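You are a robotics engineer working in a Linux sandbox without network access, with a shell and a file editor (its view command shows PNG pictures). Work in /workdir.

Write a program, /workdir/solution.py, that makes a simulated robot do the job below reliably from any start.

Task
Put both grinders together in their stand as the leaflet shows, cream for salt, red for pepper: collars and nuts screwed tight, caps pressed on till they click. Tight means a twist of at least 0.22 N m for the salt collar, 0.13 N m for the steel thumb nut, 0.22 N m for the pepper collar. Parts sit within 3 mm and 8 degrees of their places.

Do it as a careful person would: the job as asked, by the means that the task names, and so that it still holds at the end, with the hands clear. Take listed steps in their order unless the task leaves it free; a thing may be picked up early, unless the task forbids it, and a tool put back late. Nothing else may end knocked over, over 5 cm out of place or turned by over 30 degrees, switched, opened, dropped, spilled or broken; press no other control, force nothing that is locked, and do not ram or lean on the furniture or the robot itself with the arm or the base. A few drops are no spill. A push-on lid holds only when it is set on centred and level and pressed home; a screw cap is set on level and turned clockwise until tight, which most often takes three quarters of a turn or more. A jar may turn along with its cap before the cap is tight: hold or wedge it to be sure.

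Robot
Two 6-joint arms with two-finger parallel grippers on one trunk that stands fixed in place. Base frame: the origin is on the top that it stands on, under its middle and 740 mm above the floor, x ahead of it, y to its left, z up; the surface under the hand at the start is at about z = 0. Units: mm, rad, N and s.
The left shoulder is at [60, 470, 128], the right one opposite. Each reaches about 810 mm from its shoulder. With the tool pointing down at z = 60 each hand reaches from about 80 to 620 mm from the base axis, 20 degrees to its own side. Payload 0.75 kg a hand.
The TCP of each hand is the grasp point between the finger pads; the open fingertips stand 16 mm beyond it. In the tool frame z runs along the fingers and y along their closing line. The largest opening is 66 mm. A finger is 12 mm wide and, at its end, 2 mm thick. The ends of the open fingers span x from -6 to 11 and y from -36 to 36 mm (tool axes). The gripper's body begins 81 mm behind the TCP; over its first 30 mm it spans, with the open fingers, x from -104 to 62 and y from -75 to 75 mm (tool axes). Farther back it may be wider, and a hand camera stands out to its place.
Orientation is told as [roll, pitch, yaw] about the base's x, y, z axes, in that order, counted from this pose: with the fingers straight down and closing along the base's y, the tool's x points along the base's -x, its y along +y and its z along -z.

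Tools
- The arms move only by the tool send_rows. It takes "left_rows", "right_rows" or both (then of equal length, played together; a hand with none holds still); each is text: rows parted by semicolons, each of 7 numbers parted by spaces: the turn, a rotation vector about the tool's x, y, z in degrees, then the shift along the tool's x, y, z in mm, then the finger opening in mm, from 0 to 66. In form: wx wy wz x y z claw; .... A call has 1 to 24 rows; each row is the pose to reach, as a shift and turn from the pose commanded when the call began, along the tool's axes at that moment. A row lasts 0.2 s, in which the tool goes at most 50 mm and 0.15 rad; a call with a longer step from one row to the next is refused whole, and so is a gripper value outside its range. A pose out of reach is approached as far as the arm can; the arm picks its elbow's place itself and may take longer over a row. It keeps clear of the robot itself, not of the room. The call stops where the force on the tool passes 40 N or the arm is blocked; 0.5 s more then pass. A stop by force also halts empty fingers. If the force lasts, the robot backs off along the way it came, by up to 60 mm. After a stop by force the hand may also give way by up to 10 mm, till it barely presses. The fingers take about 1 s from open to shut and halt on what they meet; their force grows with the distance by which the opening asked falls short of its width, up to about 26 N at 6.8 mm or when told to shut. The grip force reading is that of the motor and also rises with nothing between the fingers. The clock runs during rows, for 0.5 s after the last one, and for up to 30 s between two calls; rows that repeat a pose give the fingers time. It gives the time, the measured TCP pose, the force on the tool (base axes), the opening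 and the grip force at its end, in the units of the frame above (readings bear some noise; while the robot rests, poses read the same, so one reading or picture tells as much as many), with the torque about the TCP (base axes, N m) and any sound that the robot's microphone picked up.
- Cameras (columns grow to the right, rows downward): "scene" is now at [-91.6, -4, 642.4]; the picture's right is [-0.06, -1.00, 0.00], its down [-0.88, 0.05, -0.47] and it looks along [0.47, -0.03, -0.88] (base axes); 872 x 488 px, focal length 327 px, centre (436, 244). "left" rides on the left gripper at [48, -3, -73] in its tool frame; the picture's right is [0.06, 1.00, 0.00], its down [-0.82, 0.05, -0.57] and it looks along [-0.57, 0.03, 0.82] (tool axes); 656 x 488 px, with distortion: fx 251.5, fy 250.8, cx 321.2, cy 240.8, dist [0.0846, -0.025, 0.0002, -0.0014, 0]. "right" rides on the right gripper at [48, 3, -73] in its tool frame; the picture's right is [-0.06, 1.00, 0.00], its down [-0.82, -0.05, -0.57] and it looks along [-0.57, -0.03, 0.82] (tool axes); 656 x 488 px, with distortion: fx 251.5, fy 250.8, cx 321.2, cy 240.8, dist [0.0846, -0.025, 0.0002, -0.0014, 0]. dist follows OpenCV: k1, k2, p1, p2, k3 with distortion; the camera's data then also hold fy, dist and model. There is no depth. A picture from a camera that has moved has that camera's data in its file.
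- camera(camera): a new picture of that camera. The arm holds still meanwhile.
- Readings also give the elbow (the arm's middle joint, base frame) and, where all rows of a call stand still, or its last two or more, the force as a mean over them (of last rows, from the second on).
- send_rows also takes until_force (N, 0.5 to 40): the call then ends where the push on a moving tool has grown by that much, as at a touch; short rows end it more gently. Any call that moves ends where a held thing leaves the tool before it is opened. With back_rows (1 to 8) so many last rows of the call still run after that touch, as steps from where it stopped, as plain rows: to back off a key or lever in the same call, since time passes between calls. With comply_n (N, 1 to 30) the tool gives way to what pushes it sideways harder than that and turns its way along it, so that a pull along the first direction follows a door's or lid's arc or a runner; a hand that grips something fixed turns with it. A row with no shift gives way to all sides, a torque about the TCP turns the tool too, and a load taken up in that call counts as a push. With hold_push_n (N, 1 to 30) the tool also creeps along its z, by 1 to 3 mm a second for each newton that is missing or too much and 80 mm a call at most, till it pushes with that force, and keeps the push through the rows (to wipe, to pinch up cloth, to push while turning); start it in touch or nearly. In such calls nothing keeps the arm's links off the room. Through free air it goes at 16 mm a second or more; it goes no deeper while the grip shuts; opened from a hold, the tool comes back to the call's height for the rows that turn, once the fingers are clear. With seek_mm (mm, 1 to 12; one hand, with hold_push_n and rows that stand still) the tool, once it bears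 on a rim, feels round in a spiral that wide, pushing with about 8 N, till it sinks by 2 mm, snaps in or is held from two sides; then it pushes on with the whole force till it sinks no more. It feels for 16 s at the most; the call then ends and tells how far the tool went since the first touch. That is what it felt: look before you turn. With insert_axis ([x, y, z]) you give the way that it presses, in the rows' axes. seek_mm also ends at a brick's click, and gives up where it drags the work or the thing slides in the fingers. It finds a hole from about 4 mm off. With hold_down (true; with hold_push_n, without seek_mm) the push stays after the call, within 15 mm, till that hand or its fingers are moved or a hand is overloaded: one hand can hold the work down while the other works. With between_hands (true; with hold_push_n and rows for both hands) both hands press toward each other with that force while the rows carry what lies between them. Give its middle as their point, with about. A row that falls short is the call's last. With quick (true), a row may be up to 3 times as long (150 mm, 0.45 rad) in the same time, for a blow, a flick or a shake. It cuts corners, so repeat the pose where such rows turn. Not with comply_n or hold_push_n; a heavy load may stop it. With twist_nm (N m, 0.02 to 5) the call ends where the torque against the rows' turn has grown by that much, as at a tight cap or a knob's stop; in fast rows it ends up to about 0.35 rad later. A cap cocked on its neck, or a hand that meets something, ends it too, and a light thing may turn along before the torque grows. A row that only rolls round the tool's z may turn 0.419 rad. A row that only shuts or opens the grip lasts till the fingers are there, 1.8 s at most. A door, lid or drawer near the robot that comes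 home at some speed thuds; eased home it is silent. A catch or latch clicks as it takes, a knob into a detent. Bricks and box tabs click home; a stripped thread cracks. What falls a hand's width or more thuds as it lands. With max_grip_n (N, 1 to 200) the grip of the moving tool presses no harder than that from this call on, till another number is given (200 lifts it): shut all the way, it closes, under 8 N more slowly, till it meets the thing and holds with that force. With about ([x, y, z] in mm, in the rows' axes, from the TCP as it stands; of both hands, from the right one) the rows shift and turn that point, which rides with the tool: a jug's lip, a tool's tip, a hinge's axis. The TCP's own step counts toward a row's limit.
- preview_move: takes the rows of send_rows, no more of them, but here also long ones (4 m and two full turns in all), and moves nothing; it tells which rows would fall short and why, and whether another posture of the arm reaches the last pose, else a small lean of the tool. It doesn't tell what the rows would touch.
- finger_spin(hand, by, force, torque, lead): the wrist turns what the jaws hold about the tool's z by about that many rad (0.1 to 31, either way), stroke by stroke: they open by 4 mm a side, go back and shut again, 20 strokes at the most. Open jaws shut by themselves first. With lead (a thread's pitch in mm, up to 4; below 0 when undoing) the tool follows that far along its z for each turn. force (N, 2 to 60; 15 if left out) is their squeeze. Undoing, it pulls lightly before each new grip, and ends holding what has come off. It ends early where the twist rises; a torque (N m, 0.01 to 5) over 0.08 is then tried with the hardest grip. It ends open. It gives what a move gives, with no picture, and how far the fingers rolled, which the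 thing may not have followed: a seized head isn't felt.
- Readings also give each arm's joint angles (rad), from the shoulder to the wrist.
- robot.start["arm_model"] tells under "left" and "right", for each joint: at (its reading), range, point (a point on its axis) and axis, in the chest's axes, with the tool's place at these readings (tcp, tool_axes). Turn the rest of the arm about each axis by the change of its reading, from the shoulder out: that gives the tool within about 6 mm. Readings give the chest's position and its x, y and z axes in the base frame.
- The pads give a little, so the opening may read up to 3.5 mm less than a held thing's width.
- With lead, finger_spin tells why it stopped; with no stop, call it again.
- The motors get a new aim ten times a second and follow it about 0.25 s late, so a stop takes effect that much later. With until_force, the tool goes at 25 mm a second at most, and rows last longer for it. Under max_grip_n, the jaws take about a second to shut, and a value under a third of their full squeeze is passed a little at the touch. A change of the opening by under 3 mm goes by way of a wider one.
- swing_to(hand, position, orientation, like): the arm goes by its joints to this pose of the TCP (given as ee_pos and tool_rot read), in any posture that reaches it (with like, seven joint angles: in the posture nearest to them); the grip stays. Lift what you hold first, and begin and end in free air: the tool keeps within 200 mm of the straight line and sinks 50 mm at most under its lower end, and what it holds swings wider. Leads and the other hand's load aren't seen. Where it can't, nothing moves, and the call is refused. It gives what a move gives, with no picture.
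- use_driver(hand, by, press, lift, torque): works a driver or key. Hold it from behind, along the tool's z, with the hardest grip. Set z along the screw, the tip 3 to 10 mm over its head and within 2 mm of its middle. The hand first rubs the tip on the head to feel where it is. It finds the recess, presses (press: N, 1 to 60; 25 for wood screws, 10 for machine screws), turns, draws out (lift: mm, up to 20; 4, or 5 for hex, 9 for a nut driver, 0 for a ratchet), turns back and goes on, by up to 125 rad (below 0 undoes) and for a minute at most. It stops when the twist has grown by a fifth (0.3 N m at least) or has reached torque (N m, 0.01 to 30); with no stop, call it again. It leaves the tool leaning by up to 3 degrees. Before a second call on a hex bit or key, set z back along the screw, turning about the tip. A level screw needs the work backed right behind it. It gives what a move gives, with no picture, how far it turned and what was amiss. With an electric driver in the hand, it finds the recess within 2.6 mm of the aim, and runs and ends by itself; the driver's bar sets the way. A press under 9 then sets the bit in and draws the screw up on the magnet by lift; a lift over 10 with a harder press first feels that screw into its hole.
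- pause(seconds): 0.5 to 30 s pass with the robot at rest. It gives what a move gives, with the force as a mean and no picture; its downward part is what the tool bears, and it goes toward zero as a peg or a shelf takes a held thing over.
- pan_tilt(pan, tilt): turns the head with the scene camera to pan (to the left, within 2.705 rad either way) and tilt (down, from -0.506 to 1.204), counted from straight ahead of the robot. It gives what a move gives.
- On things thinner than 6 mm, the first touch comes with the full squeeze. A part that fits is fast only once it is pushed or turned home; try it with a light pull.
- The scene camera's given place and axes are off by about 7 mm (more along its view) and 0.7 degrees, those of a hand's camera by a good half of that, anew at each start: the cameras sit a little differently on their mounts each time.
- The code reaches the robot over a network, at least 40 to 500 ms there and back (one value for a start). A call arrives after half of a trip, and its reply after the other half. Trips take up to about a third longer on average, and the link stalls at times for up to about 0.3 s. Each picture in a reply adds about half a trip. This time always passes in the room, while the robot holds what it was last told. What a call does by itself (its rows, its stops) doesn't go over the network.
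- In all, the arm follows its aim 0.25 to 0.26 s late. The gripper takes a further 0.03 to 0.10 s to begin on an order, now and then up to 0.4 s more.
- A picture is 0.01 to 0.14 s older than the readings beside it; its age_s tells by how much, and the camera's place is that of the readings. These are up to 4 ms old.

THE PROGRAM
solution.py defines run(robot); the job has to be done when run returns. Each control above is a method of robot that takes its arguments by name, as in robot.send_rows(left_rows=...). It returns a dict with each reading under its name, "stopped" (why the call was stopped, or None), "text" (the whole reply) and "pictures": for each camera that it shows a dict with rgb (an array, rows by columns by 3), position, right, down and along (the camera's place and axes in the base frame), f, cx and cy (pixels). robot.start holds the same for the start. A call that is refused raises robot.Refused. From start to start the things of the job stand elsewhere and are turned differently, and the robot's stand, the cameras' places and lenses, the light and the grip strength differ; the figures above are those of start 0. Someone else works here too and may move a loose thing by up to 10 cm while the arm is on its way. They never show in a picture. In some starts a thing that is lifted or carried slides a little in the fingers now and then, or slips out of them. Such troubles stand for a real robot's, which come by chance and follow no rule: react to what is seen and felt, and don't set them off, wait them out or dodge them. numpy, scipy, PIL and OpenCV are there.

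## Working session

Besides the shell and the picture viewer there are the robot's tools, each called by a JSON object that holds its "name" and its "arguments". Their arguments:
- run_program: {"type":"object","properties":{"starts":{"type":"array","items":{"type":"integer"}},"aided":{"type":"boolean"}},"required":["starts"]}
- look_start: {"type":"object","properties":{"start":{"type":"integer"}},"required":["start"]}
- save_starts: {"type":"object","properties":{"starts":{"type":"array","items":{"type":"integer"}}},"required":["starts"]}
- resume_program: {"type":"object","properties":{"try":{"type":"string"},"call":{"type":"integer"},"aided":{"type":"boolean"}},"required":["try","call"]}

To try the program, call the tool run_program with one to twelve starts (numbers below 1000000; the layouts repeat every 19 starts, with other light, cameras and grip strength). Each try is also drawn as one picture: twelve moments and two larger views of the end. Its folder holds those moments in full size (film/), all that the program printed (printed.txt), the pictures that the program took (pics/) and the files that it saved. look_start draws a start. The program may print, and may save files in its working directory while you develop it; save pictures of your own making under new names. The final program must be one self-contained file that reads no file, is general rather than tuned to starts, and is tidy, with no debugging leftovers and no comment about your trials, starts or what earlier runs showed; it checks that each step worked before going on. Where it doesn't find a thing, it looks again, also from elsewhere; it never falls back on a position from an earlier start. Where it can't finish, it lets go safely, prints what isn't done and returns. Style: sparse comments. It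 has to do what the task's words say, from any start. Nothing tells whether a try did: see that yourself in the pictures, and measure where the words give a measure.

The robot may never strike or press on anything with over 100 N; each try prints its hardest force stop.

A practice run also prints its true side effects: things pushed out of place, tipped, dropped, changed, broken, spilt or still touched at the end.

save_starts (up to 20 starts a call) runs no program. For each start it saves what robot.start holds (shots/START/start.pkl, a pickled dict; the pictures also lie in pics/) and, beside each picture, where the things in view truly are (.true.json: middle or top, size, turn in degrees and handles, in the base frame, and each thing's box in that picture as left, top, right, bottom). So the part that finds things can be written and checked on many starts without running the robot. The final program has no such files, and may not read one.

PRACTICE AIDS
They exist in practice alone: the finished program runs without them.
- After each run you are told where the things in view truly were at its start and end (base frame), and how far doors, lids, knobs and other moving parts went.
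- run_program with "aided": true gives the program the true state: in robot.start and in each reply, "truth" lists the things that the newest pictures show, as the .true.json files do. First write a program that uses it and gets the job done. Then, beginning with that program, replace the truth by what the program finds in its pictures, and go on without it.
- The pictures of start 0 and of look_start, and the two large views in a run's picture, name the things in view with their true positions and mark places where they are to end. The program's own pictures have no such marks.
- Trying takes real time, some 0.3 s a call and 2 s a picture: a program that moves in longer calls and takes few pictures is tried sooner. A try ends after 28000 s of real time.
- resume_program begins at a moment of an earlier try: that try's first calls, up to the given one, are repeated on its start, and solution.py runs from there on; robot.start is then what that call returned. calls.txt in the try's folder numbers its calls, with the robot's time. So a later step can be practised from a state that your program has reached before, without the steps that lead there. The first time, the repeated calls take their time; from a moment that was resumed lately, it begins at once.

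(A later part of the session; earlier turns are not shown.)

```bash
cd /workdir; ls; wc -l src/*; cat dev/build.sh; grep -v -E "preview|  go|  bear" runs/030_start92/notes.txt | tail -40
```

```text
__pycache__
dev
pics
runs
shots
solution.py
src
src_v1
src_v2
src_v3
src_v4
src_v5
src_v6
src_v7
src_v8
start0
  458 src/a_vision.py
  322 src/b_arm.py
  856 src/c_job.py
 1636 total
#!/bin/bash
cd /workdir
(echo "import os; os.environ['OPENBLAS_NUM_THREADS']='1'"; cat src/a_vision.py src/b_arm.py src/c_job.py dev/tail.py dev/$1.py) > solution.py
python3 -m py_compile solution.py
2 mount [-6.5 -0.1  4.6 -0.0  0.0  0.0] 1.00
4 mount [ 6.3 -0.8 -9.0 -0.0 -0.0 -0.0] 0.97
56 salt jar [239.2 310.6   3.8] 0.55
56 salt seal [144.2 309.2  10.9] 0.76
56 salt collar [239.7 232.6   4.1] 0.74
56 salt ring [130.9 151.8   4.3] 0.81
56 salt head [240.6 154.8   4.1] 0.75
56 salt cap [155.0 231.7   4.0] 0.82
56 pepper jar [ 255.1 -339.6    4.2] 0.66
56 pepper seal [ 160.0 -340.7   11.4] 0.91
56 pepper collar [ 254.0 -261.7    4.1] 0.81
56 pepper ring [ 143.2 -183.1    3.9] 0.89
56 pepper head [ 253.2 -183.8    3.8] 0.82
56 pepper cap [ 169.1 -262.8    3.9] 0.87
56 calibration 33 5 [2.7 1.4 1.2 1.0 0.9 0.7 0.7 0.5 0.3] [-0.3 -0.2 -0.8 -0.3  1.8 -2.4]
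56 calibration 35 6 [2.0 1.1 1.0 0.8 0.6 0.5 0.4 0.3 0.2] [ 0.6  0.2  0.1 -0.6 -1.1  1.1]
56 salt spring [ 56.1 151.4   6.4] 0.59
56 salt cone [ 92.4 191.4   4.2] 0.85
56 salt washer [ 55.0 230.5  11.9] 0.63
56 salt nut [ 54.2 308.2   4.3] 0.69
56 pepper spring [  67.9 -184.1    5.0] 0.61
56 pepper cone [ 105.5 -223.3    3.8] 0.87
56 pepper washer [  68.9 -263.8   11.2] 0.62
56 pepper nut [  69.9 -341.3    4.7] 0.73
80 CK survey
82 pick salt jar [239.2 310.6   4.0] [-0.3  0.5 -0.3] 0.56 yaw -0.00 lean 0.00
86 gripped 51.30 miss [ 0.0 -0.7 -0.9] seen [ 0.8 -0.6 -0.3] in hand [ 0.6  0.0 59.3] 0.55
92 ADRIFT [  2.0  -8.8  -2.7 -49.2 -17.4  45.3] time: 92.4 | left_ee_pos: [223.9, 317.7, 84.6] | left_tool_rot: [-0.061, -1.017, -0.801] | left_ft_force: [0.5, -0.4, -0.4] | left_torque: [0.06, 0.0, 0.02] | left_grip_width: 51.3 | left_grip_force: 23.8 | left_joint angles: [0.387, -0.792, 0.0, 3.056, 1.765, 0.415, -2.014] | left_elbow: [-99.1, 535.0, 380.9] | righ
93 LAB drop salt jar [224.2 310.6  75.0]
95 ADRIFT [ 519.4  306.8   12.9  490.1 -527.4 -312.9] time: 95.2 | left_ee_pos: [221.5, 321.7, 86.4] | left_tool_rot: [-0.056, -1.012, -0.801] | left_ft_force: [-0.6, -0.3, 0.3] | left_torque: [0.02, 0.0, 0.08] | left_grip_width: 61.2 | left_grip_force: 0.1 | left_joint angles: [0.358, -0.846, 0.0, 3.058, 1.613, 0.424, -1.869] | left_elbow: [-114.0, 535.0, 370.9] | left
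95 LAB ERROR jar a move of the left arm was refused: it found no way there; nothing moved
101 CK jar
105 pick salt seal [143.7 309.4  11.0] [ 0.4 -0.1  0.2] 0.82 yaw -0.00 lean 0.00
109 gripped 46.50 miss [ 0.2  0.3 -0.2] seen [0.5 0.3 0.5] in hand [ 2.9 -0.1 13.3] 0.77
113 LAB drop salt seal [178.9  33.0 112.0]
114 SOUND ['heard: thud']
124 confirmed [('collar', 0.7), ('ring', 0.84), ('head', 0.72), ('cap', 0.81), ('spring', 0.39), ('cone', 0.61), ('washer', 0.5), ('nut', -0.71)]
```

```bash
cd /workdir; cat src/c_job.py
```

```text
ORDER = ['jar', 'seal', 'collar', 'spring', 'ring', 'cone', 'head', 'washer', 'nut', 'cap']
LARGE = ['jar', 'seal', 'collar', 'ring', 'head', 'cap']
TRAY, RIBS, PLATE, WELLS_APART = 4., 11., 12., 104.
# Height of the fingertips over a held part's foot, and the opening that then reads.
HOLD = dict(jar=44, seal=-2, collar=2.5, spring=2, ring=7, cone=6, head=14, washer=-1.3, nut=2, cap=6)
WIDTH = dict(jar=51, seal=46.4, collar=49.5, spring=10.5, ring=28.3, cone=15.2, head=49.3, washer=16, nut=19.6, cap=39.3)
# Where a part sits between the fingers, along the tool's x; screwed ones sit on the wrist's axis.
PAD = dict(collar=-.7, nut=-.7, seal=3, washer=3)
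# Rings that hide their guide seem this much farther along the tool's x than they are.
AIM = dict(seal=.5, collar=.9)
# Heights over the jar's foot at which a part's foot meets its guide, is past it, rests when set on, and belongs.
ENTRY = dict(jar=16, seal=77, collar=78, spring=125, ring=87, cone=125, head=125, washer=125, nut=126, cap=121)
PAST = dict(jar=5, seal=66.5, collar=76.2, spring=90, ring=84.6, cone=98, head=85, washer=121, nut=125.3, cap=120)
SEAT = dict(jar=0, seal=62, collar=66, spring=82.5, ring=82.5, cone=92.5, head=83, washer=114, nut=118, cap=114)
REST = dict(SEAT, seal=63, collar=72.5, washer=119, nut=123.8, cap=117)
# How far over its seat a part may be seen to sit.
LEEWAY = dict(dict.fromkeys(ORDER, 2.4), spring=7, ring=3, cone=4.5, washer=3, cap=1.5)
# Scores from which a find is trusted, where they differ from the usual one.
SURE = dict(jar=.42, spring=.5, seal=.7)
# The twist in N m at which a screwed part counts as tight.
TIGHTEN = dict(collar=.22, nut=.13)
STROKES = dict(collar=14, nut=28)
PUSH = 30
# How far the tool may lean either way close over the table.
LEANS = (.6, -.75)
SWEEP = 1.45
SHOULDER, WRIST = (1,), (3, 4)
PROBES = (0, 0, 0, .8, -.8, 1.4, 0, -1.4, 0, 2, 0, -2, .8, -.8)


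def proven(twists, needed):
    """Whether the noisy twists of the last strokes show that the needed one was passed."""
    return twists[-1] > needed + .07 or sum(twists[-2:]) / 2 > needed + .03


class Grinder:
    """One set of parts with the arm that builds it."""

    def __init__(self, name, colour, arm):
        self.name, self.arm, self.well = name, arm, None
        hues = dict(jar=name, seal='orange', collar=colour, head=colour, cap=colour)
        self.blank = {kind: Body(kind, hues.get(kind, 'grey'), Z * (RIBS if HOLD[kind] < 0 else TRAY)) for kind in ORDER}
        self.stack, self.loose, self.spots, self.shunned = [], {}, [], []
        self.pending = None     # the part that is set on but not yet found to sit right
        self.levels = []        # the pending part's heights as measured so far
        self.hint = None        # where a missing part was last
        self.posture = None     # the joint angles to return to while the hand lies level

    def guides(self):
        """The parts that the next one is centred on."""
        kinds = ('collar', 'head') if len(self.stack) > 2 else ('jar',)
        return [body for body in self.stack if body.kind in kinds] or [self.well]

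    def crown(self):
        """What shows best of the grinder from above."""
        return [self.well, *(body for body in self.stack if body.radius > 20)][-1]

    def parts(self):
        return [body for body in (self.well, *self.stack, self.pending) if body is not None]

    def point(self, height):
        """On the grinder's axis, this far over the jar's foot."""
        return np.r_[self.well.at[:2], PLATE + height]

    def top(self):
        return max(body.at[2] + body.height for body in self.parts()) - PLATE

    def shift(self, shift):
        for body in self.parts():
            body.at[:2] += shift[:2]

    def level(self):
        """Height of the pending part's foot over the jar's."""
        return self.pending.at[2] - PLATE

    def threaded(self):
        """Whether the pending part has been seen to go down its thread."""
        kind = self.pending.kind
        return kind in TIGHTEN and sum(level < REST[kind] - 1.2 for level in self.levels) > 1

    def foot(self):
        """The held part's foot, counted from the jar's."""
        return apply(self.arm.T, self.arm.held.at) - self.point(0)

    def field(self, depth=350):
        """Corners of this arm's half of the table."""
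        return ((0, 20), (depth, 440)) if self.arm.side > 0 else ((0, -440), (depth, -20))


class Job:
    def __init__(self, robot):
        self.robot = robot
        self.grinders = [Grinder('salt', 'cream', Arm(robot, 'left')), Grinder('pepper', 'red', Arm(robot, 'right'))]

    def bodies(self, *but):
        return [body for g in self.grinders for body in (*g.parts(), *g.loose.values()) if body not in but]

    def other(self, g):
        return next(each for each in self.grinders if each is not g)

    def plate(self):
        """The stand's plate, whose lettering can pass for small parts."""
        return [Body('plate', 'wood', g.well.at) for g in self.grinders]

    # Finding things

    def survey(self):
        """Finds the cameras' mounts, the arms' errors, the stand and the parts."""
        for g in self.grinders:
            arm, fits = g.arm, []
            for x, y in ((200, 250), (140, 280), (240, 300), (150, 180)):
                arm.swing(upright((x, y * arm.side, 220)))
                fits.append(find_mount(arm.look(), arm.mount, arm.width))
                note('mount', gap(fits[-1][0], arm.mount), fits[-1][1])  # D
                if fits[-1][1] > .88:
                    break
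            arm.mount, found = max(fits, key=lambda item: item[1])
            if found < .7:
                raise Failed(f'the {arm.name} camera does not show its fingers')
        picture = self.robot.start['pictures']['scene']
        for attempt in range(4):
            if self.overview(View(picture)) and self.sort_out(self.tour()):
                return
            for g in self.grinders:
                g.arm.go(upright((310, (280 + 20 * attempt) * g.arm.side, 250)))
            picture = self.robot.camera(camera='scene')['pictures']['scene']
        raise Failed('the stand and the parts cannot be made out')

    def overview(self, scene):
        """Rough places of the wells and the large parts."""
        wells = self.pair([search([scene], Body('well', 'wood'), (50, -200), (350, 200), [0])] * 2, .25)
        for g, well in zip(self.grinders, wells):
            g.well, g.loose = well.copy(well.at * [1, 1, 0]), {}
            for _, body in identify([scene], [g.blank[kind] for kind in LARGE], *g.field(), wells):
                if body and body.kind != 'jar':
                    g.loose[body.kind] = body.copy([*body.at[:2], g.blank[body.kind].at[2]])
        return wells and all(len(g.loose) > 2 for g in self.grinders)

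    @staticmethod
    def pair(found, least):
        """The best two finds that stand as the stand's wells do, left one first."""
        pairs = [(s + t, [a, b]) for s, a in found[0] for t, b in found[1]
                 if min(s, t) > least and abs(norm((a.at - b.at)[:2]) - WELLS_APART) < 9 and a.at[1] > b.at[1]]
        return max(pairs, key=lambda item: item[0], default=(0, []))[1]

    def tour(self):
        """Pictures of the trays and the stand from many postures."""
        views = []
        for g in self.grinders:
            arm, side = g.arm, g.arm.side
            tray, stand = np.mean([body.at for body in g.loose.values()], 0) * [1, 1, 0], g.well.at
            for at, yaw in ((tray + [40, 10 * side, 170], 0), (tray + [-80, 0, 140], 0), (tray + [-60, -10 * side, 150], -1.3),
                            (tray + [-85, -60 * side, 120], 0), (stand + [0, -40 * side, 150], -1.2),
                            (stand + [20, -20 * side, 110], -.3), (stand + [10, 0, 190], .3), (tray + [10, -20 * side, 140], .7)):
                arm.go(upright(at, yaw * side))
                views.append(arm.look())
            arm.go(upright(tray + [0, 30 * side, 170]))
        return views

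    def sort_out(self, views):
        """Calibrates the arms and tells the parts apart; tells whether the pictures agree."""
        arms = [g.arm for g in self.grinders]
        for arm in arms:
            arm.error[:] = 0
        for view in views:
            view.T = view.arm.true(view.q) @ view.arm.mount
        calibrate(arms, views, self.bodies(), ((36, 14), (8, 3), (3, 1.5)))
        for g in self.grinders:
            g.loose = {}
            self.list_parts(g, views, LARGE)
        sightings = calibrate(arms, views, [body for body in self.bodies() if body.kind != 'jar'], ((4, 2), (2, 1)))
        for view in views: snap(view, self.bodies(), 'survey')  # D
        for g in self.grinders:
            marks = [mark for arm, mark, miss in sightings if arm is g.arm and miss < 6]
            note('calibration', len(marks), marks.count(g.well), np.array(sorted(m for a, _, m in sightings if a is g.arm))[::-4], np.degrees(g.arm.error[:6]))  # D
            if len(marks) < 12 or marks.count(g.well) < 3:
                return False
        for g in self.grinders:
            g.spots = [body.at.copy() for body in g.loose.values() if body.kind != 'seal']
            self.list_parts(g, views, [kind for kind in ORDER if kind not in g.loose])
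        return True

    def list_parts(self, g, views, kinds):
        views = [view for view in views if view.arm is g.arm and abs(view.eye[1]) > 130]
        for score, body in identify(views, [g.blank[kind] for kind in kinds], *g.field(), self.bodies() + self.plate()):
            if body:
                g.loose[body.kind] = self.settled(body, TRAY)
                note(g.name, body.kind, body.at, score)  # D

    def confirmed(self, views, bodies):
        """Those of the bodies that the views show in their places."""
        scores = [sight(views, body, 2, others=self.bodies(body))[1] for body in bodies]
        note('confirmed', [(body.kind, round(float(score), 2)) for body, score in zip(bodies, scores)])  # D
        return [body for body, score in zip(bodies, scores) if score > .42]

    def settled(self, body, lowest=0):
        """The body standing upright on the nearest level that can bear it, unless it clearly leans or lies higher."""
        z = max(body.at[2], lowest)
        if z > 15 or body.axis[2] < .99:
            return body
        raised = PLATE if any(norm((body.at - g.well.at)[:2]) < 80 for g in self.grinders) else RIBS if HOLD[body.kind] < 0 else TRAY
        return body.copy([*body.at[:2], raised if z > 7.5 else TRAY if z > 1.2 else 0], Z)

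    def views_of(self, arm, places, level):
        """Pictures from above these places, or from as near as the arm gets."""
        views, home, arm.opening = [], arm.home(level), 66
        for x, y in places:
            wish = np.array([np.clip(x, 90, 300), np.clip(y * arm.side, -40, 380) * arm.side, level])
            goals = (upright(wish + share * (home - wish)) for share in (0, .2, .4, .7))
            self.travel(arm, next((goal for goal in goals if arm.reaches(goal)), upright(home)))
            views.append(arm.look())
        return views

    def candidates(self, g, kind):
        """Yields places where the part may be: as last seen, round about there, then anywhere on this side."""
        arm, blank = g.arm, g.blank[kind]
        if kind in g.loose:
            yield g.loose[kind]
            g.hint = g.loose.pop(kind).at[:2]
        areas = [(*g.field(430), grid([110, 240], np.array([110, 220, 330]) * arm.side))]
        if g.hint is not None:
            areas.insert(0, (g.hint - 125, g.hint + 125, g.hint + np.array([[50, 45], [-40, 45], [-60, -45], [40, -45]])))
        views = []
        for low, high, places in areas:
            views += self.views_of(arm, places, 150 if blank.radius < 12 else 190)
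            others = self.confirmed(views, list(g.loose.values())) + self.bodies(*g.loose.values())
            found = search(views, blank, low, high, {TRAY, blank.at[2]}, others + self.plate())
            note('find', kind, [(round(float(s), 2), b.at) for s, b in found])  # D
            if not found or found[0][0] < SURE.get(kind, .6):
                stand = g.well.at[:2]
                floors = np.r_[tiles(low, high, [TRAY / 2]), tiles(stand - 100, stand + 100, [PLATE]),
                               tiles(stand - 40, stand + 40, np.arange(PLATE + 8, PLATE + g.top() + 4, 8))]
                found = sorted(found + fallen(views, blank, floors, others), key=lambda item: -item[0])
                note('fallen', kind, [(round(float(s), 2), b.at, round(float(b.bottom)), b.axis.round(2).tolist()) for s, b in found[:4]])  # D
            for view in views[-len(places):]: snap(view, [b for _, b in found[:1]], 'find_' + kind)  # D
            for score, body in found[:3]:
                if score > .55 * SURE.get(kind, .6):
                    yield self.settled(body)

    def find_stand(self, g):
        """Searches for the stand, with what is in it, round its last place; returns how far it has moved."""
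        idle = self.other(g)
        middle = np.mean([each.well.at[:2] for each in self.grinders], 0)
        crowns, views, found = [each.crown() for each in self.grinders], [], []
        self.park(g)
        for shifts in ([(-30, 50), (60, 30)], [(-70, -10), (20, -20), (110, -10)]):
            if not found:
                views += self.views_of(idle.arm, middle + np.array(shifts) * [1, idle.arm.side], 140 + max(crown.at[2] for crown in crowns))
                found = self.pair([search(views, crown, crown.at[:2] - 125, crown.at[:2] + 125, [crown.at[2]]) for crown in crowns], .3)
                note('find stand', [b.at for b in found], 'was', [b.at for b in crowns])  # D
                for view in views: snap(view, found, 'find_stand')  # D
        shifts = [seen.at - crown.at for crown, seen in zip(crowns, found)]
        for each, shift in zip(self.grinders, shifts):
            each.shift(shift)
        self.park(idle)
        if not found:
            raise Failed('the stand cannot be found')
        return max(norm(shift[:2]) for shift in shifts)

    # Moving

    def travel(self, arm, goal):
        """Goes to the goal over whatever stands on the way."""
        if arm.adrift:
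            arm.relax()
        a, b = arm.T[:3, 3], goal[:3, 3]
        room = 22 + (TIP if arm.held is None else max(TIP, a[2] - arm.held.carried(arm.T).bottom))
        palm = np.concatenate([apply(moved(arm.T, share * gap(goal, arm.T) * [1, 1, 0, 1, 1, 1]), PALM) for share in np.linspace(0, 1, 12)])
        low = level = room + max([15.] + [body.at[2] + body.height for g in self.grinders if g.arm is arm for body in g.loose.values()])
        for body in self.bodies():
            share = np.clip((body.at - a)[:2] @ (b - a)[:2] / max((b - a)[:2] @ (b - a)[:2], 1), 0, 1)
            if norm((a + share * (b - a) - body.at)[:2]) < body.radius + 70:
                level = max(level, room + body.at[2] + body.height)
            over = palm[norm((palm - body.at)[:, :2], axis=1) < body.radius + 22, 2] - a[2]
< truncated lines 277-548 >
... REST[kind] + 9:
                    arm.go(self.aim(arm, g.point(REST[kind] + 5)), until_force=14)
                if g.foot()[2] < REST[kind] + 10 and (kind != 'washer' or g.foot()[2] > REST[kind]):
                    depth = 4 if kind == 'washer' else 12
                    self.lower(arm, g.point(0), np.arange(min(g.foot()[2] - 3, REST[kind]), REST[kind] - depth, -3))
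            note('peck', kind, g.foot(), 'rest', REST[kind])  # D
            if g.foot()[2] + min(arm.held.at[2] - TIP, 0) * (kind == 'seal') < PAST[kind]:
                break
            # The nut's thread begins so little under the shaft's tip that a catch on the tip is the better gauge.
            if kind == 'nut' and arm.T[2, 3] < highest - 1.8 and g.foot()[2] < PAST[kind] + 3:
                break
            entry, caught, highest = min(g.foot()[2], ENTRY[kind]), True, max(highest, arm.T[2, 3])
        else:
            raise Failed(f'the {kind} does not go on')
        g.pending, g.levels = g.blank[kind].copy(g.point(REST[kind])), []
        if kind == 'cap' and not arm.clicked:
            arm.bear(15, 3)
        if kind == 'washer':
            # The fingers cannot open inside the head's rim, so the washer slides down the last of the shaft.
            for _ in range(3):
                low = g.crown().point(g.crown().height)[2] + 2.3 - apply(arm.T, Z * TIP)[2]
                note('   tips', apply(arm.T, Z * TIP)[2] - PLATE)  # D
                if low < 1:
                    break
                arm.go(shifted(arm.T, Z * low), free=SHOULDER)

    def measure(self, g, view, depth):
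        """Looks for the pending part within this depth of its level and notes that; tells whether it shows."""
        part, guides = g.pending, g.guides()
        others = self.bodies(*guides, part)
        shifts = grid(span(5.6, .8), span(5.6, .8), span(depth, .8))
        scores = match([view], [part], shifts, others + guides) + match([view], guides, shifts * [1, 1, 0], others + [part])
        best = shifts[np.argmax(scores - .002 * norm(shifts, axis=1))]
        seen, found, _ = fit([view], [part.copy(part.at + Z * best[2]), *guides], (3, 3, .3), others=others, start=best * [1, 1, 0])
        if found > .33:
            g.shift(seen[0].at - part.at)
        (seen,), score, _ = fit([view], seen[:1], (.4, .4, 3), .04, others=others + guides)
        note('measure', g.name, part.kind, seen.at - g.point(0), seen.axis, score, 'group', found, best, 'seat', SEAT[part.kind])  # D
        snap(view, [seen], 'measure_' + part.kind, g.stack)  # D
        faint = part.kind in ('jar', 'spring')
        if score < (.36 if faint else .4 if part.kind in TIGHTEN else .45) or seen.at[2] - PLATE < SEAT[part.kind] - (4 if faint else 2.2):
            return False
        part.at[2] = seen.at[2]
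        g.levels.append(g.level())
        return True

    def screw(self, g, kind):
        """Turns the part down its thread stroke by stroke, then tightens it; the push keeps the jar from turning."""
        arm, stiff, last, low, wedge, twists = g.arm, False, False, 0, 0, []
        for stroke in range(STROKES[kind]):
            if stroke or arm.held is None:
                arm.loosen(7 if kind == 'nut' else 11)
                arm.roll(yaw_of(arm.T) - SWEEP, .41)
                if not self.measure(g, arm.look(), 4):
                    raise Failed(f'the {kind} does not show on the grinder')
                if kind == 'nut' and len(g.levels) == 2 and max(g.levels) < SEAT[kind] + 2.5:
                    self.take_off(g)
                    raise Failed('the nut is upside down')
                if stroke > 7 and not g.threaded():
                    g.loose[kind], g.pending = g.pending, None
                    self.release(arm)
                    raise Failed(f'the {kind} does not take its thread')
                low += g.level() < SEAT[kind] + .5
                last = not last and (stiff and g.level() < SEAT[kind] + 2.5 or low > 2 * (kind == 'nut'))
                if last and kind == 'nut':
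                    return self.tighten(g)
                if not self.regrip(arm, g.pending.copy(g.point(max(g.level(), SEAT[kind]))), facing(SWEEP), cup=last):
                    last = False
                    continue
            start = yaw_of(arm.T)
            if last:
                arm.bear(PUSH, 7, wedge)
                note('tighten at', arm.force)  # D
                twists.append(arm.wind(.6, .025, TIGHTEN[kind]))
                note('tighten', start - yaw_of(arm.T), g.foot(), 'F', arm.force, 'T', arm.torque * 100, arm.width, np.array(twists) * 100)  # D
                if proven(twists, TIGHTEN[kind]):
                    return
                # If the jar has turned along, a push aside wedges it in its well.
                wedge = -4 if wedge > 0 else 4
            else:
                near = g.level() < SEAT[kind] + 2.5
                arm.bear(11 if near and kind == 'collar' else 8, 2)
                stiff = arm.roll(start + SWEEP, .13 if near else .25, twist_nm=.08)
                note('turn', start - yaw_of(arm.T), g.foot(), 'F', arm.force, 'T', arm.torque * 100, arm.width, stiff)  # D
        raise Failed(f'the {kind} does not get tight')

    def take_off(self, g):
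        """Lays back a nut that has slid over the thread, as it does when upside down."""
        self.regrip(g.arm, g.pending, facing(0))
        g.pending = None
        self.set_down(g)
        nut = g.loose['nut']
        g.loose['nut'] = nut.copy(nut.point(nut.height), [-.01, 0, -1])

    def regrip(self, arm, part, R, cup=False):
        """Grips the screwed part again; held by its cup, the collar has the fingertips on its shoulder."""
        goal = shifted(self.grasp(part, R), Z * (22.5 if cup else 1.5 if part.kind == 'collar' else 1))
        if not cup and arm.width < WIDTH[part.kind] + 4:
            arm.grip(WIDTH[part.kind] + 9)
        for _ in range(4):
            if norm(gap(goal, arm.T)[:3]) > 1:
                arm.go(goal)
        if cup:
            arm.grip(45.5)
            arm.go(shifted(goal, -Z * 11))
            note('cup', apply(arm.T, Z * TIP) - part.at, arm.force)  # D
        arm.grip(0)
        arm.take(part)
        note('regrip', arm.width, arm.held.at)  # D
        return abs(arm.width - (40 if cup else WIDTH[part.kind])) < 2.5

    def steady(self, g):
        """Grips the collar from the side, so that the grinder cannot turn."""
        arm, bodies = g.arm, [body.copy() for body in g.stack if body.radius > 25]
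        R = facing(arm.bearing(g.well.at), -1.48)
        collar = g.point(SEAT['collar'] + 9)

        def before(distance, rise=0):
            return pose(collar + Z * rise - R @ [3, 0, 8 + distance], R)

        arm.opening = 66
        self.park(g)
        g.posture = arm.q.copy()
        arm.swing(before(100, 80), near=np.r_[arm.q[:3], 0, -1, 0])
        for distance, reach in ((90, 15), (35, 8)):
            arm.go(before(distance, distance / 4))
            view = arm.look()
            shift, found = locate(view, bodies, reach, .6 * reach)
            bodies = [body.copy(body.at + shift) for body in bodies]
            collar += shift
            note('steady', shift, found, arm.q)  # D
            snap(view, bodies, 'side')  # D
            if found < .25:
                raise Failed('the grinder does not show from the side')
        for _ in range(2):
            arm.go(before(0))
        arm.grip(0)
        note('steadied', arm.width, arm.force, gap(arm.T, before(0))[:3])  # D
        if not 47 < arm.width < 54:
            raise Failed('the collar was not gripped well')

    def tighten(self, g):
        """Tightens the nut with the idle hand, leaning it to reach, while the grinder's own hand steadies it."""
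        self.release(g.arm)
        self.steady(g)
        checkpoint(self, g.name + 'steady')  # D
        arm = self.other(g).arm
        lean = np.arcsin(np.clip((norm((g.well.at - arm.shoulder)[:2]) - 530) / 150, 0, .7))
        R = facing(arm.bearing(g.well.at), -lean) @ turn(-Z * .3)
        bodies, twists = [g.pending.copy(g.point(SEAT['nut'])), *g.guides()], [0]
        arm.opening = WIDTH['nut'] + 14
        self.travel(arm, shifted(self.grasp(bodies[0], R), Z * 25))
        for stroke in range(12):
            view = arm.look()
            shift, found = locate(view, bodies, 4 if stroke else 9, 3 if stroke else 6)
            note('over nut', shift, found, 'lean', lean, arm.q)  # D
            snap(view, [b.copy(b.at + shift) for b in bodies], 'lean')  # D
            if found > .3:
                bodies = [body.copy(body.at + shift) for body in bodies]
            elif not stroke:
                raise Failed('the nut does not show')
            # In the middle of the pads the nut is not squeezed out when they slip.
            if self.regrip(arm, bodies[0].copy(bodies[0].at - 2.5 * R[:, 0]), R):
                arm.held = None
                twists.append(arm.wind(.65, .03, TIGHTEN['nut']))
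            note('tighten', turn_of(R.T @ arm.T[:3, :3])[2], 'F', arm.force, 'T', arm.twist * 100, arm.width, np.array(twists) * 100)  # D
            arm.loosen(max(WIDTH['nut'] - arm.width, 0) + 7)
            if proven(twists, TIGHTEN['nut']):
                return self.unhand(g)
            arm.roll(turn_of(arm.T[:3, :3].T @ R)[2], .41)
        raise Failed('the nut does not get tight')

    def unhand(self, g):
        """Takes both hands off a steadied grinder."""
        arm, idle = g.arm, self.other(g)
        self.release(idle.arm)
        idle.arm.opening = 66
        self.park(idle)
        arm.loosen(20)
        back = shifted(arm.T, -45 * arm.T[:3, 2])
        arm.go(back, shifted(back, -45 * arm.T[:3, 2] + Z * 70))
        arm.swing(upright(arm.home(170)), near=g.posture)
        g.posture = None

    def press(self, g):
        """Presses the cap home with the closed fingertips."""
        arm, top = g.arm, REST['cap'] + g.pending.height

        def above(height):
            return upright(g.point(top + height + TIP) + X * 3)

        arm.go(shifted(arm.T, Z * max(above(14)[2, 3] - arm.T[2, 3], 0)), above(14))
        self.measure(g, arm.look(), 6)
        arm.grip(0)
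        arm.go(above(4))
        arm.go(above(-3))
        for push in (12, 20, 26, 31):
            arm.bear(push, 2)
            note('press', push, apply(arm.T, Z * TIP) - g.point(0), arm.force, arm.clicked)  # D
            if arm.clicked:
                break
        arm.relax()

    def judge(self, g):
        """Looks from above what has become of the pending part; tells whether it sits in its place."""
        arm, part, kind, levels = g.arm, g.pending, g.pending.kind, []
        height = max(g.top(), REST[kind] + part.height) + 30
        lift = shifted(arm.T, Z * max(PLATE + height - arm.T[2, 3], 0))
        arm.opening = 66
        for yaw, more in ((np.clip(yaw_of(lift), -1, 1), 0), (-.7 * arm.side, 10), (.5 * arm.side, 20)):
            arm.go(*[lift] * (not more), upright(g.point(height + more), yaw))
            part.at[2], view = PLATE + SEAT[kind] + 3, arm.look()
            if self.measure(g, view, 6 if not more else 10):
                levels.append(g.level())
                if g.level() - SEAT[kind] < LEEWAY[kind]:
                    return True
        if levels:
            part.at[2] = PLATE + np.median(levels)
            if not g.threaded() and (kind not in ('collar', 'nut', 'cap') or g.level() > PAST[kind] + 1.5):
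                g.loose[kind], g.pending = part, None
        elif kind in ('seal', 'collar', 'cap') and (cocked := askew([view], part.copy(g.point(ENTRY[kind] - 5))))[1] > .5:
            g.loose[kind], g.pending = cocked[0], None
        elif self.find_stand(g) > 4:
            return self.judge(g)
        elif not g.threaded():
            g.hint, g.pending = g.well.at[:2].copy(), None
        return False

    def recover(self, g, kind):
        """Frees the hand after a mishap and finds out whether the part is on the grinder."""
        arm = g.arm
        if g.posture is not None:
            self.unhand(g)
        if arm.lost:
            at, arm.held, arm.opening = apply(arm.T, arm.held.at), None, arm.span + 4
            g.hint = at[:2]
            if g.pending is None and norm((at - g.well.at)[:2]) < 15:
                g.pending, g.levels = g.blank[kind].copy(g.point(REST[kind])), []
        if g.pending is not None:
            self.release(arm)
            self.judge(g)
        elif arm.held is not None:
            self.set_down(g)

    def mount(self, g, kind):
        """Does one step of the leaflet for one grinder."""
        g.shunned, g.hint, tight = [], None, kind not in TIGHTEN
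        for attempt in range(8):
            try:
                if attempt:
                    self.recover(g, kind)
                if g.pending is None:
                    tight, g.arm.clicked = kind not in TIGHTEN, False
                    self.pick(g, kind)
                    self.insert(g, kind)
                    if kind in ('collar', 'nut', 'cap'): checkpoint(self, g.name + kind + 'down')  # D
                if not tight:
                    self.screw(g, kind)
                    tight = True
                if g.arm.held is not None:
                    self.release(g.arm)
                if kind == 'cap' and not g.arm.clicked:
                    self.press(g)
                if not self.judge(g):
                    tight, g.arm.clicked = kind not in TIGHTEN, False
                    raise Failed(f'the {kind} does not sit in its place')
                break
            except Failed as why:
                note('MISHAP', why)  # D
                trouble = why
        else:
            raise trouble
        g.stack.append(g.pending.copy(g.point(SEAT[kind])))
        g.pending = None
        self.park(g)

    def withdraw(self):
        """Puts down what is still held and takes the hands away."""
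        for g in self.grinders:
            for attempt in range(3):
                try:
                    if g.posture is not None:
                        self.unhand(g)
                    elif g.arm.lost:
                        g.arm.held = None
                    elif g.pending is not None or attempt > 1:
                        self.release(g.arm)
                    elif g.arm.held is not None:
                        self.set_down(g)
                    g.arm.opening = 66
                    self.park(g)
                    break
                except Failed as why:
                    print(f'While drawing back: {why}.')


def run(robot):
    job = Job(robot)
    try:
        job.survey()
        for kind in ORDER:
            for g in job.grinders:
                job.mount(g, kind)
    except Failed as why:
        print(f'Stopped: {why}.')
        job.withdraw()
    for g in job.grinders:
        missing = ORDER[len(g.stack):]
        print(f'The {g.name} grinder ' + (f'still lacks: {", ".join(missing)}.' if missing else 'is assembled.'))
```

```bash
cd /workdir; sed -n 262,555p src/c_job.py
```

```text
    # Moving

    def travel(self, arm, goal):
        """Goes to the goal over whatever stands on the way."""
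        if arm.adrift:
            arm.relax()
        a, b = arm.T[:3, 3], goal[:3, 3]
        room = 22 + (TIP if arm.held is None else max(TIP, a[2] - arm.held.carried(arm.T).bottom))
        palm = np.concatenate([apply(moved(arm.T, share * gap(goal, arm.T) * [1, 1, 0, 1, 1, 1]), PALM) for share in np.linspace(0, 1, 12)])
        low = level = room + max([15.] + [body.at[2] + body.height for g in self.grinders if g.arm is arm for body in g.loose.values()])
        for body in self.bodies():
            share = np.clip((body.at - a)[:2] @ (b - a)[:2] / max((b - a)[:2] @ (b - a)[:2], 1), 0, 1)
            if norm((a + share * (b - a) - body.at)[:2]) < body.radius + 70:
                level = max(level, room + body.at[2] + body.height)
            over = palm[norm((palm - body.at)[:, :2], axis=1) < body.radius + 22, 2] - a[2]
            level = max(level, 15 + body.at[2] + body.height - over.min(initial=np.inf))

        def climb(T):
            """The way up to the level; close to the shoulder it leads by the tray's middle."""
            if T[2, 3] > level - 5:
                return []
            top = shifted(T, Z * (level - T[2, 3]))
            return [top] if arm.tucked(top) else [shifted(T, Z * max(low - T[2, 3], 0)), pose(arm.home(level), T[:3, :3])]

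        arm.go(*climb(arm.T), *climb(goal)[::-1], goal)

    def park(self, g):
        self.travel(g.arm, upright(g.arm.home(150)))

    @staticmethod
    def aim(arm, foot, yaw=0.):
        """Tool pose that has the part's foot here and holds it as upright as the tool's lean allows."""
        righting = turn_of(onto(facing(yaw) @ arm.held.axis, Z))
        most = abs(LEANS[int(arm.held.axis[0] < 0)])
        R = turn(righting * most / max(norm(righting), most)) @ facing(yaw)
        return pose(foot - R @ arm.held.at, R)

    def lower(self, arm, base, heights, yaw=0., push=6, free=None):
        """Takes the held part down through these heights over the base; tells whether something bears it."""
        for height in heights:
            arm.go(self.aim(arm, base + Z * height, yaw), free=free)
            foot = apply(arm.T, arm.held.at) - base
            note('   foot', foot, 'for', height, 'F', arm.force[2])  # D
            if arm.force[2] > push and foot[2] > height or foot[2] > height + 6:
                return True
        return False

    # Picking up

    def clearance(self, T, opening, part=None):
        """Least gap between the hand at this pose and the things round the part, the table or the leaflet."""
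        corners = FINGER[[1, 2, 7, 0, 1]] + Y * (opening / 2 + 2)
        points = np.concatenate([np.linspace(a, b, 10) for a, b in zip(corners, corners[1:])])
        points, table = apply(T, np.r_[points, points * [1, -1, 1], PALM]), apply(T, PALM)[:, 2].min() - TRAY
        gaps = [np.maximum(norm((points - body.at)[:, :2], axis=1) - outer, points[:, 2] - body.at[2] - top).min()
                for body in self.bodies(part) + self.plate() for _, outer, _, top in body.tubes]
        return min(*gaps, table, (350 + .25 * points[:, 2] - points[:, 0]).min())

    @staticmethod
    def hold(part, yaw):
        """Height for the fingertips over the part's foot; they pass under it only beside its ribs."""
        if HOLD[part.kind] > 0:
            return HOLD[part.kind]
        if part.at[2] != RIBS:
            return -.3
        beside = abs(yaw) < .45 or part.kind == 'seal' and (abs(yaw) < .6 or abs(np.cos(yaw)) < .1)
        return HOLD[part.kind] if beside else .6

    def grasp(self, part, R):
        """Tool pose that has the part between the fingertips."""
        if R[:, 2] @ part.axis > -.74:
            # A toppled part is taken across its widest ring.
            _, radius, bottom, top = max(part.tubes, key=lambda tube: tube[1])
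            T = pose(part.point((bottom + top) / 2) - R @ [2.5, 0, TIP - min(.6 * radius, 8)], R)
            return shifted(T, Z * max(part.bottom + 1 - apply(T, FINGER[:2])[:, 2].min(), 0))
        slant = R[:, 0] @ part.axis
        height = self.hold(part, yaw_of(R)) + 3 + 5 * norm(np.cross(R[:, 2], part.axis))
        return pose(part.point(height) - R @ [PAD.get(part.kind, 1.5) + 9 * max(slant, 0), 0, TIP - 3], R)

    def plan(self, g, part, opening):
        """The tool's turn for the best grasp within reach, if there is one; near the shoulder the tool has to lean."""
        arm, options = g.arm, []
        bearing = arm.bearing(part.at)
        slanted = grid(bearing + arm.side * np.array([.12, .3]), [.2, .4, .55, .7])
        turns = [onto(Z, part.axis) @ facing(*way) for way in np.r_[grid(np.radians(np.arange(-105, 106, 15)), [0]), slanted]]
        if part.axis[2] < .95:
            heading = np.arctan2(part.axis[1], part.axis[0])
            turns += [facing(heading + np.pi * (lean < 0), share * lean) for lean in LEANS for share in (1, .8, .6, .3)]
        for R in (R for R in turns if R[2, 2] < -.7):
            yaw, slant = yaw_of(R), np.arccos(np.clip(-R[:, 2] @ part.axis, -1, 1))
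            cost = abs(yaw + .1 * arm.side) + 10 * (slant + abs(R[2, 1])) + .5 * (self.hold(part, yaw) - HOLD[part.kind])
            cost += max(8 - self.clearance(self.grasp(part, R), opening, part), 0)
            cost += sum(3 * np.exp(-norm(turn_of(R.T @ bad) / .3) ** 2) for bad in g.shunned)
            options.append((cost, len(options), R))
        for margin in (4, 1):
            for _, _, R in sorted(options):
                T = self.grasp(part, R)
                if arm.reaches(shifted(T, Z * 25 - 45 * R[:, 2]), shifted(T, -margin * turn(Z * bearing) @ [1, 0, .7])):
                    return R

    def pick(self, g, kind):
        """Ends with the part held squarely, by way of the tray where only a slanted grasp reaches it."""
        for _ in range(4):
            self.seize(g, kind)
            if np.arccos(-g.arm.held.axis[2]) < (.1 if kind in TIGHTEN else .4):
                return
            self.set_down(g)
        raise Failed(f'the {kind} cannot be held squarely')

    def approach(self, g, kind, opening):
        """Ends with the open hand over the part; returns the part as seen from there and the tool's turn."""
        arm = g.arm
        for part in self.candidates(g, kind):
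            R, looks = self.plan(g, part, opening), 0
            while R is not None and looks < 3:
                arm.opening, looks = 66, looks + 1
                # The spring's outline is true only along its axis.
                aside = -40 * R[:, 0] * (kind == 'spring')
                self.travel(arm, shifted(self.grasp(part, R), aside + R[:, 2] / R[2, 2] * (part.height - HOLD[kind] + 28)))
                view = arm.look()
                seen, score, _ = sight([view], part, 14, .5, self.bodies(part))
                note('pick', g.name, kind, part.at, seen.at - part.at, score, 'yaw', yaw_of(R), 'lean', np.arccos(-R[2, 2]))  # D
                snap(view, [seen], 'over_' + kind)  # D
                if score < (.33 if kind in ('jar', 'spring') else .42):
                    break
                off, planned = norm((seen.at - part.at)[:2]), R
                part.at[:2] = seen.at[:2]
                if off > 2.5:
                    R = self.plan(g, part, opening)
                if R is not None and norm(R - planned) < .1:
                    g.loose[kind] = part
                    return part, R
        raise Failed(f'the {kind} cannot be found within reach')

    def seize(self, g, kind):
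        arm, opening = g.arm, min(2 * g.blank[kind].radius + 13, 66)
        part, R = self.approach(g, kind, opening)
        goal = self.grasp(part, R)
        arm.opening = opening
        g.shunned.append(R)
        arm.go(*[shifted(goal, -30 * R[:, 2])] * (kind == 'spring'), shifted(goal, -7 * R[:, 2]))
        arm.go(goal)
        if gap(arm.T, goal)[2] > 1.2:
            arm.go(goal)
        if norm(gap(goal, arm.T)[:2]) > 1.2:
            arm.go(shifted(goal, Z * gap(arm.T, goal)[2]), free=WRIST)
        miss = gap(arm.T, goal)[:3]
        if norm(miss) < 5:
            arm.grip(0)
        if not WIDTH[kind] - 1.5 < arm.width < 1.045 * WIDTH[kind] + 1:
            note('bad grip', arm.width, miss)  # D
            snap(arm.look(), [part], 'bad_' + kind)  # D
            arm.grip(opening)
            arm.back_off(35)
            raise Failed(f'the {kind} was not gripped well')
        seen, score = part, 0
        view = arm.look()
        if kind != 'spring':
            seen, score, _ = sight([view], part, 4, .5, self.bodies(part))
        arm.take(seen if score > .4 else part)
        arm.held.at[1] *= .5 * (score > .4)
        note('gripped', arm.width, 'miss', miss, 'seen', seen.at - part.at, 'in hand', arm.held.at, score)  # D
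        snap(view, [arm.held.carried(arm.T)], 'grip_' + kind)  # D
        del g.loose[kind], g.shunned[-1]
        if -R[2, 2] < .99:
            arm.back_off(40)

    def set_down(self, g):
        """Puts the held part on a free place of its tray, well away from the stand; a tilted one tips onto its foot."""
        arm = g.arm
        sunk = -Z * arm.held.carried(self.aim(arm, 0 * Z)).bottom

        def cramped(place):
            room = min(norm((body.at - place[0])[:2]) - body.radius for body in self.bodies())
            return max(15 - self.clearance(self.aim(arm, *place), arm.width + 8), 0) + max(arm.held.radius + 15 - room, 0)

        spots = sorted(g.spots, key=lambda spot: -norm(spot - g.well.at))
        for spot, yaw in sorted(((spot + sunk, yaw) for spot in spots for yaw in (yaw_of(arm.T), 0, -.8, .8, -1.5, 1.5)), key=cramped):
            if cramped((spot, yaw)) < 14 and arm.reaches(self.aim(arm, spot + Z * 60, yaw), self.aim(arm, spot, yaw)):
                break
        else:
            raise Failed(f'there is no room to put the {arm.held.kind} down')
        height = max(apply(arm.T, arm.held.at)[2] - spot[2], 25)
        self.travel(arm, self.aim(arm, spot + Z * height, yaw))
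        if any(arm.go(self.aim(arm, spot + Z * 8, yaw), until_force=16) for _ in range(2)):
            self.lower(arm, spot, np.arange(2, -14, -3), yaw, 3.5)
        part = arm.held.carried(arm.T)
        note('set down', part.at, spot, 'yaw', yaw, cramped((spot, yaw)), 'tilt', np.arccos(part.axis[2]))  # D
        if part.axis[2] > .55:
            g.loose[part.kind] = part.copy([*part.at[:2], TRAY], Z)
        else:
            g.loose[part.kind] = part.copy([*part.at[:2], TRAY + part.radius], part.axis * [1, 1, 0] / norm(part.axis[:2]))
        self.release(arm)

    @staticmethod
    def release(arm):
        """Lets go and draws the fingers off the part."""
        arm.loosen(4 if arm.width < 18 else 7)
        arm.back_off(14)

    # Putting together

    @staticmethod
    def in_hand(arm, view):
        """Notes how the held part has slid or tipped; of a small part only a clear slide can be told."""
        T = arm.T
        part, small = arm.held.carried(T), arm.held.radius < 12
        slides = grid([0], [0], np.r_[0, -6:-2:.5, 2.5:6.5:.5]) if small else grid(span(4, 1), [0], span(10, 1))
        cost = .02 * abs(slides[:, 0]) + (.02 if small else .008) * abs(slides[:, 2])
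        slides, options = slides @ T[:3, :3].T, []
        for tilt in span(.48, .08) if part.kind == 'seal' else [0]:
            tipped = part.copy(axis=turn(T[:3, 1] * tilt) @ part.axis)
            scores = match([view], [tipped], slides) - cost - .2 * abs(tilt)
            options.append((scores.max(), tipped.copy(part.at + slides[scores.argmax()])))
        part = max(options, key=lambda option: option[0])[1]
        (part,), score, _ = fit([view], [part], (.6, .6, .01 if small else .5), 1e-4 if small else .02)
        arm.held = part.carried(inverse(T))
        _S['held'] = score  # D

    def inspect(self, g, reach):
        """Measures the held part and the grinder in one picture; returns how well the grinder shows."""
        arm, guides, view = g.arm, g.guides(), g.arm.look()
        if arm.held.kind != 'spring':
            self.in_hand(arm, view)
        shift, found = locate(view, guides, reach, 0, [arm.held.carried(arm.T)] + self.bodies(*guides))
        tag = 'far' if reach > 5 else 'near'  # D
        note('inspect', tag, arm.width, 'in hand', arm.held.at, arm.held.axis, _S.get('held', 0), 'target', shift, found)  # D
        snap(view, [arm.held.carried(arm.T), *[b.copy(b.at + shift) for b in guides]], tag + '_' + arm.held.kind, self.bodies(*guides))  # D
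        # Through the jar's glass the well shows poorly.
        if found > (.48 if arm.held.kind == 'jar' and reach < 5 else .35):
            g.shift(shift)
        return found

    def hangs(self, g):
        """Whether the grinder has come up with the held part, which is then on its thread."""
        arm, guides, view = g.arm, g.guides(), g.arm.look()
        shift, found = locate(view, guides, 3, 12, [arm.held.carried(arm.T)] + self.bodies(*guides))
        note('hangs', shift, found, g.foot(), arm.force)  # D
        snap(view, [arm.held.carried(arm.T), *[b.copy(b.at + shift) for b in guides]], 'hangs_' + arm.held.kind, self.bodies(*guides))  # D
        return found > .35 and shift[2] > 5

    def hover(self, g):
        """Carries the held part to where the grinder is seen to stand."""
        arm = g.arm
        aside = np.array([20, 55 * arm.side, 0]) * (arm.held.radius > 12)
        for _ in range(3):
            self.travel(arm, self.aim(arm, g.point(max(other.top() for other in self.grinders) + 20) + aside))
            if self.inspect(g, 13) > .35:
                return arm.go(*[self.aim(arm, g.point(height)) for height in (g.top() + 19, ENTRY[arm.held.kind] + 13)])
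            self.find_stand(g)
        raise Failed('the grinder is not where it seemed')

    def insert(self, g, kind):
        """Brings the held part down onto its seat, lifting and aiming anew wherever it catches."""
        arm, entry, caught, doubted, highest = g.arm, ENTRY[kind], False, False, 0
        self.hover(g)
        for probe in PROBES:
            # The shoulder alone lowers the part, which keeps the other joints from slipping sideways.
            swing = arm.jacobian(arm.q, g.point(entry))[:3, 1]

            def target(level):
                return g.point(entry) + (probe + AIM.get(kind, 0)) * arm.T[:3, 0] + swing / swing[2] * (level - entry)

            # A collar is only eased, since the jar may already hang on it.
            if caught and kind != 'collar':
                caught = False
                arm.go(self.aim(arm, target(entry + 13)))
                if kind == 'nut' and self.hangs(g):
                    self.lower(arm, g.point(0), np.arange(entry, entry - 14, -3))
                    break
            arm.go(self.aim(arm, target(entry + 6)))
            tilt = arm.held.axis[0]
            if self.inspect(g, 3) < (.2 if kind == 'jar' else .27) and not doubted:
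                doubted = True
                self.hover(g)
                continue
            if kind == 'seal' and abs(tilt - arm.held.axis[0]) > .035:
                # The side that caught has been tipped up.
                probe = .8 * np.sign(tilt - arm.held.axis[0])
            for _ in range(3):
                goal = target(g.foot()[2])
                note('   off', apply(arm.T, arm.held.at) - goal, g.foot()[2], 'probe', probe)  # D
                if norm(apply(arm.T, arm.held.at) - goal) < .7:
                    break
                arm.go(self.aim(arm, goal), free=WRIST)
            if not self.lower(arm, g.point(0), (entry - 3, entry - 7), free=SHOULDER):
                if g.foot()[2] > REST[kind] + 9:
                    arm.go(self.aim(arm, g.point(REST[kind] + 5)), until_force=14)
                if g.foot()[2] < REST[kind] + 10 and (kind != 'washer' or g.foot()[2] > REST[kind]):
                    depth = 4 if kind == 'washer' else 12
                    self.lower(arm, g.point(0), np.arange(min(g.foot()[2] - 3, REST[kind]), REST[kind] - depth, -3))
            note('peck', kind, g.foot(), 'rest', REST[kind])  # D
            if g.foot()[2] + min(arm.held.at[2] - TIP, 0) * (kind == 'seal') < PAST[kind]:
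                break
```

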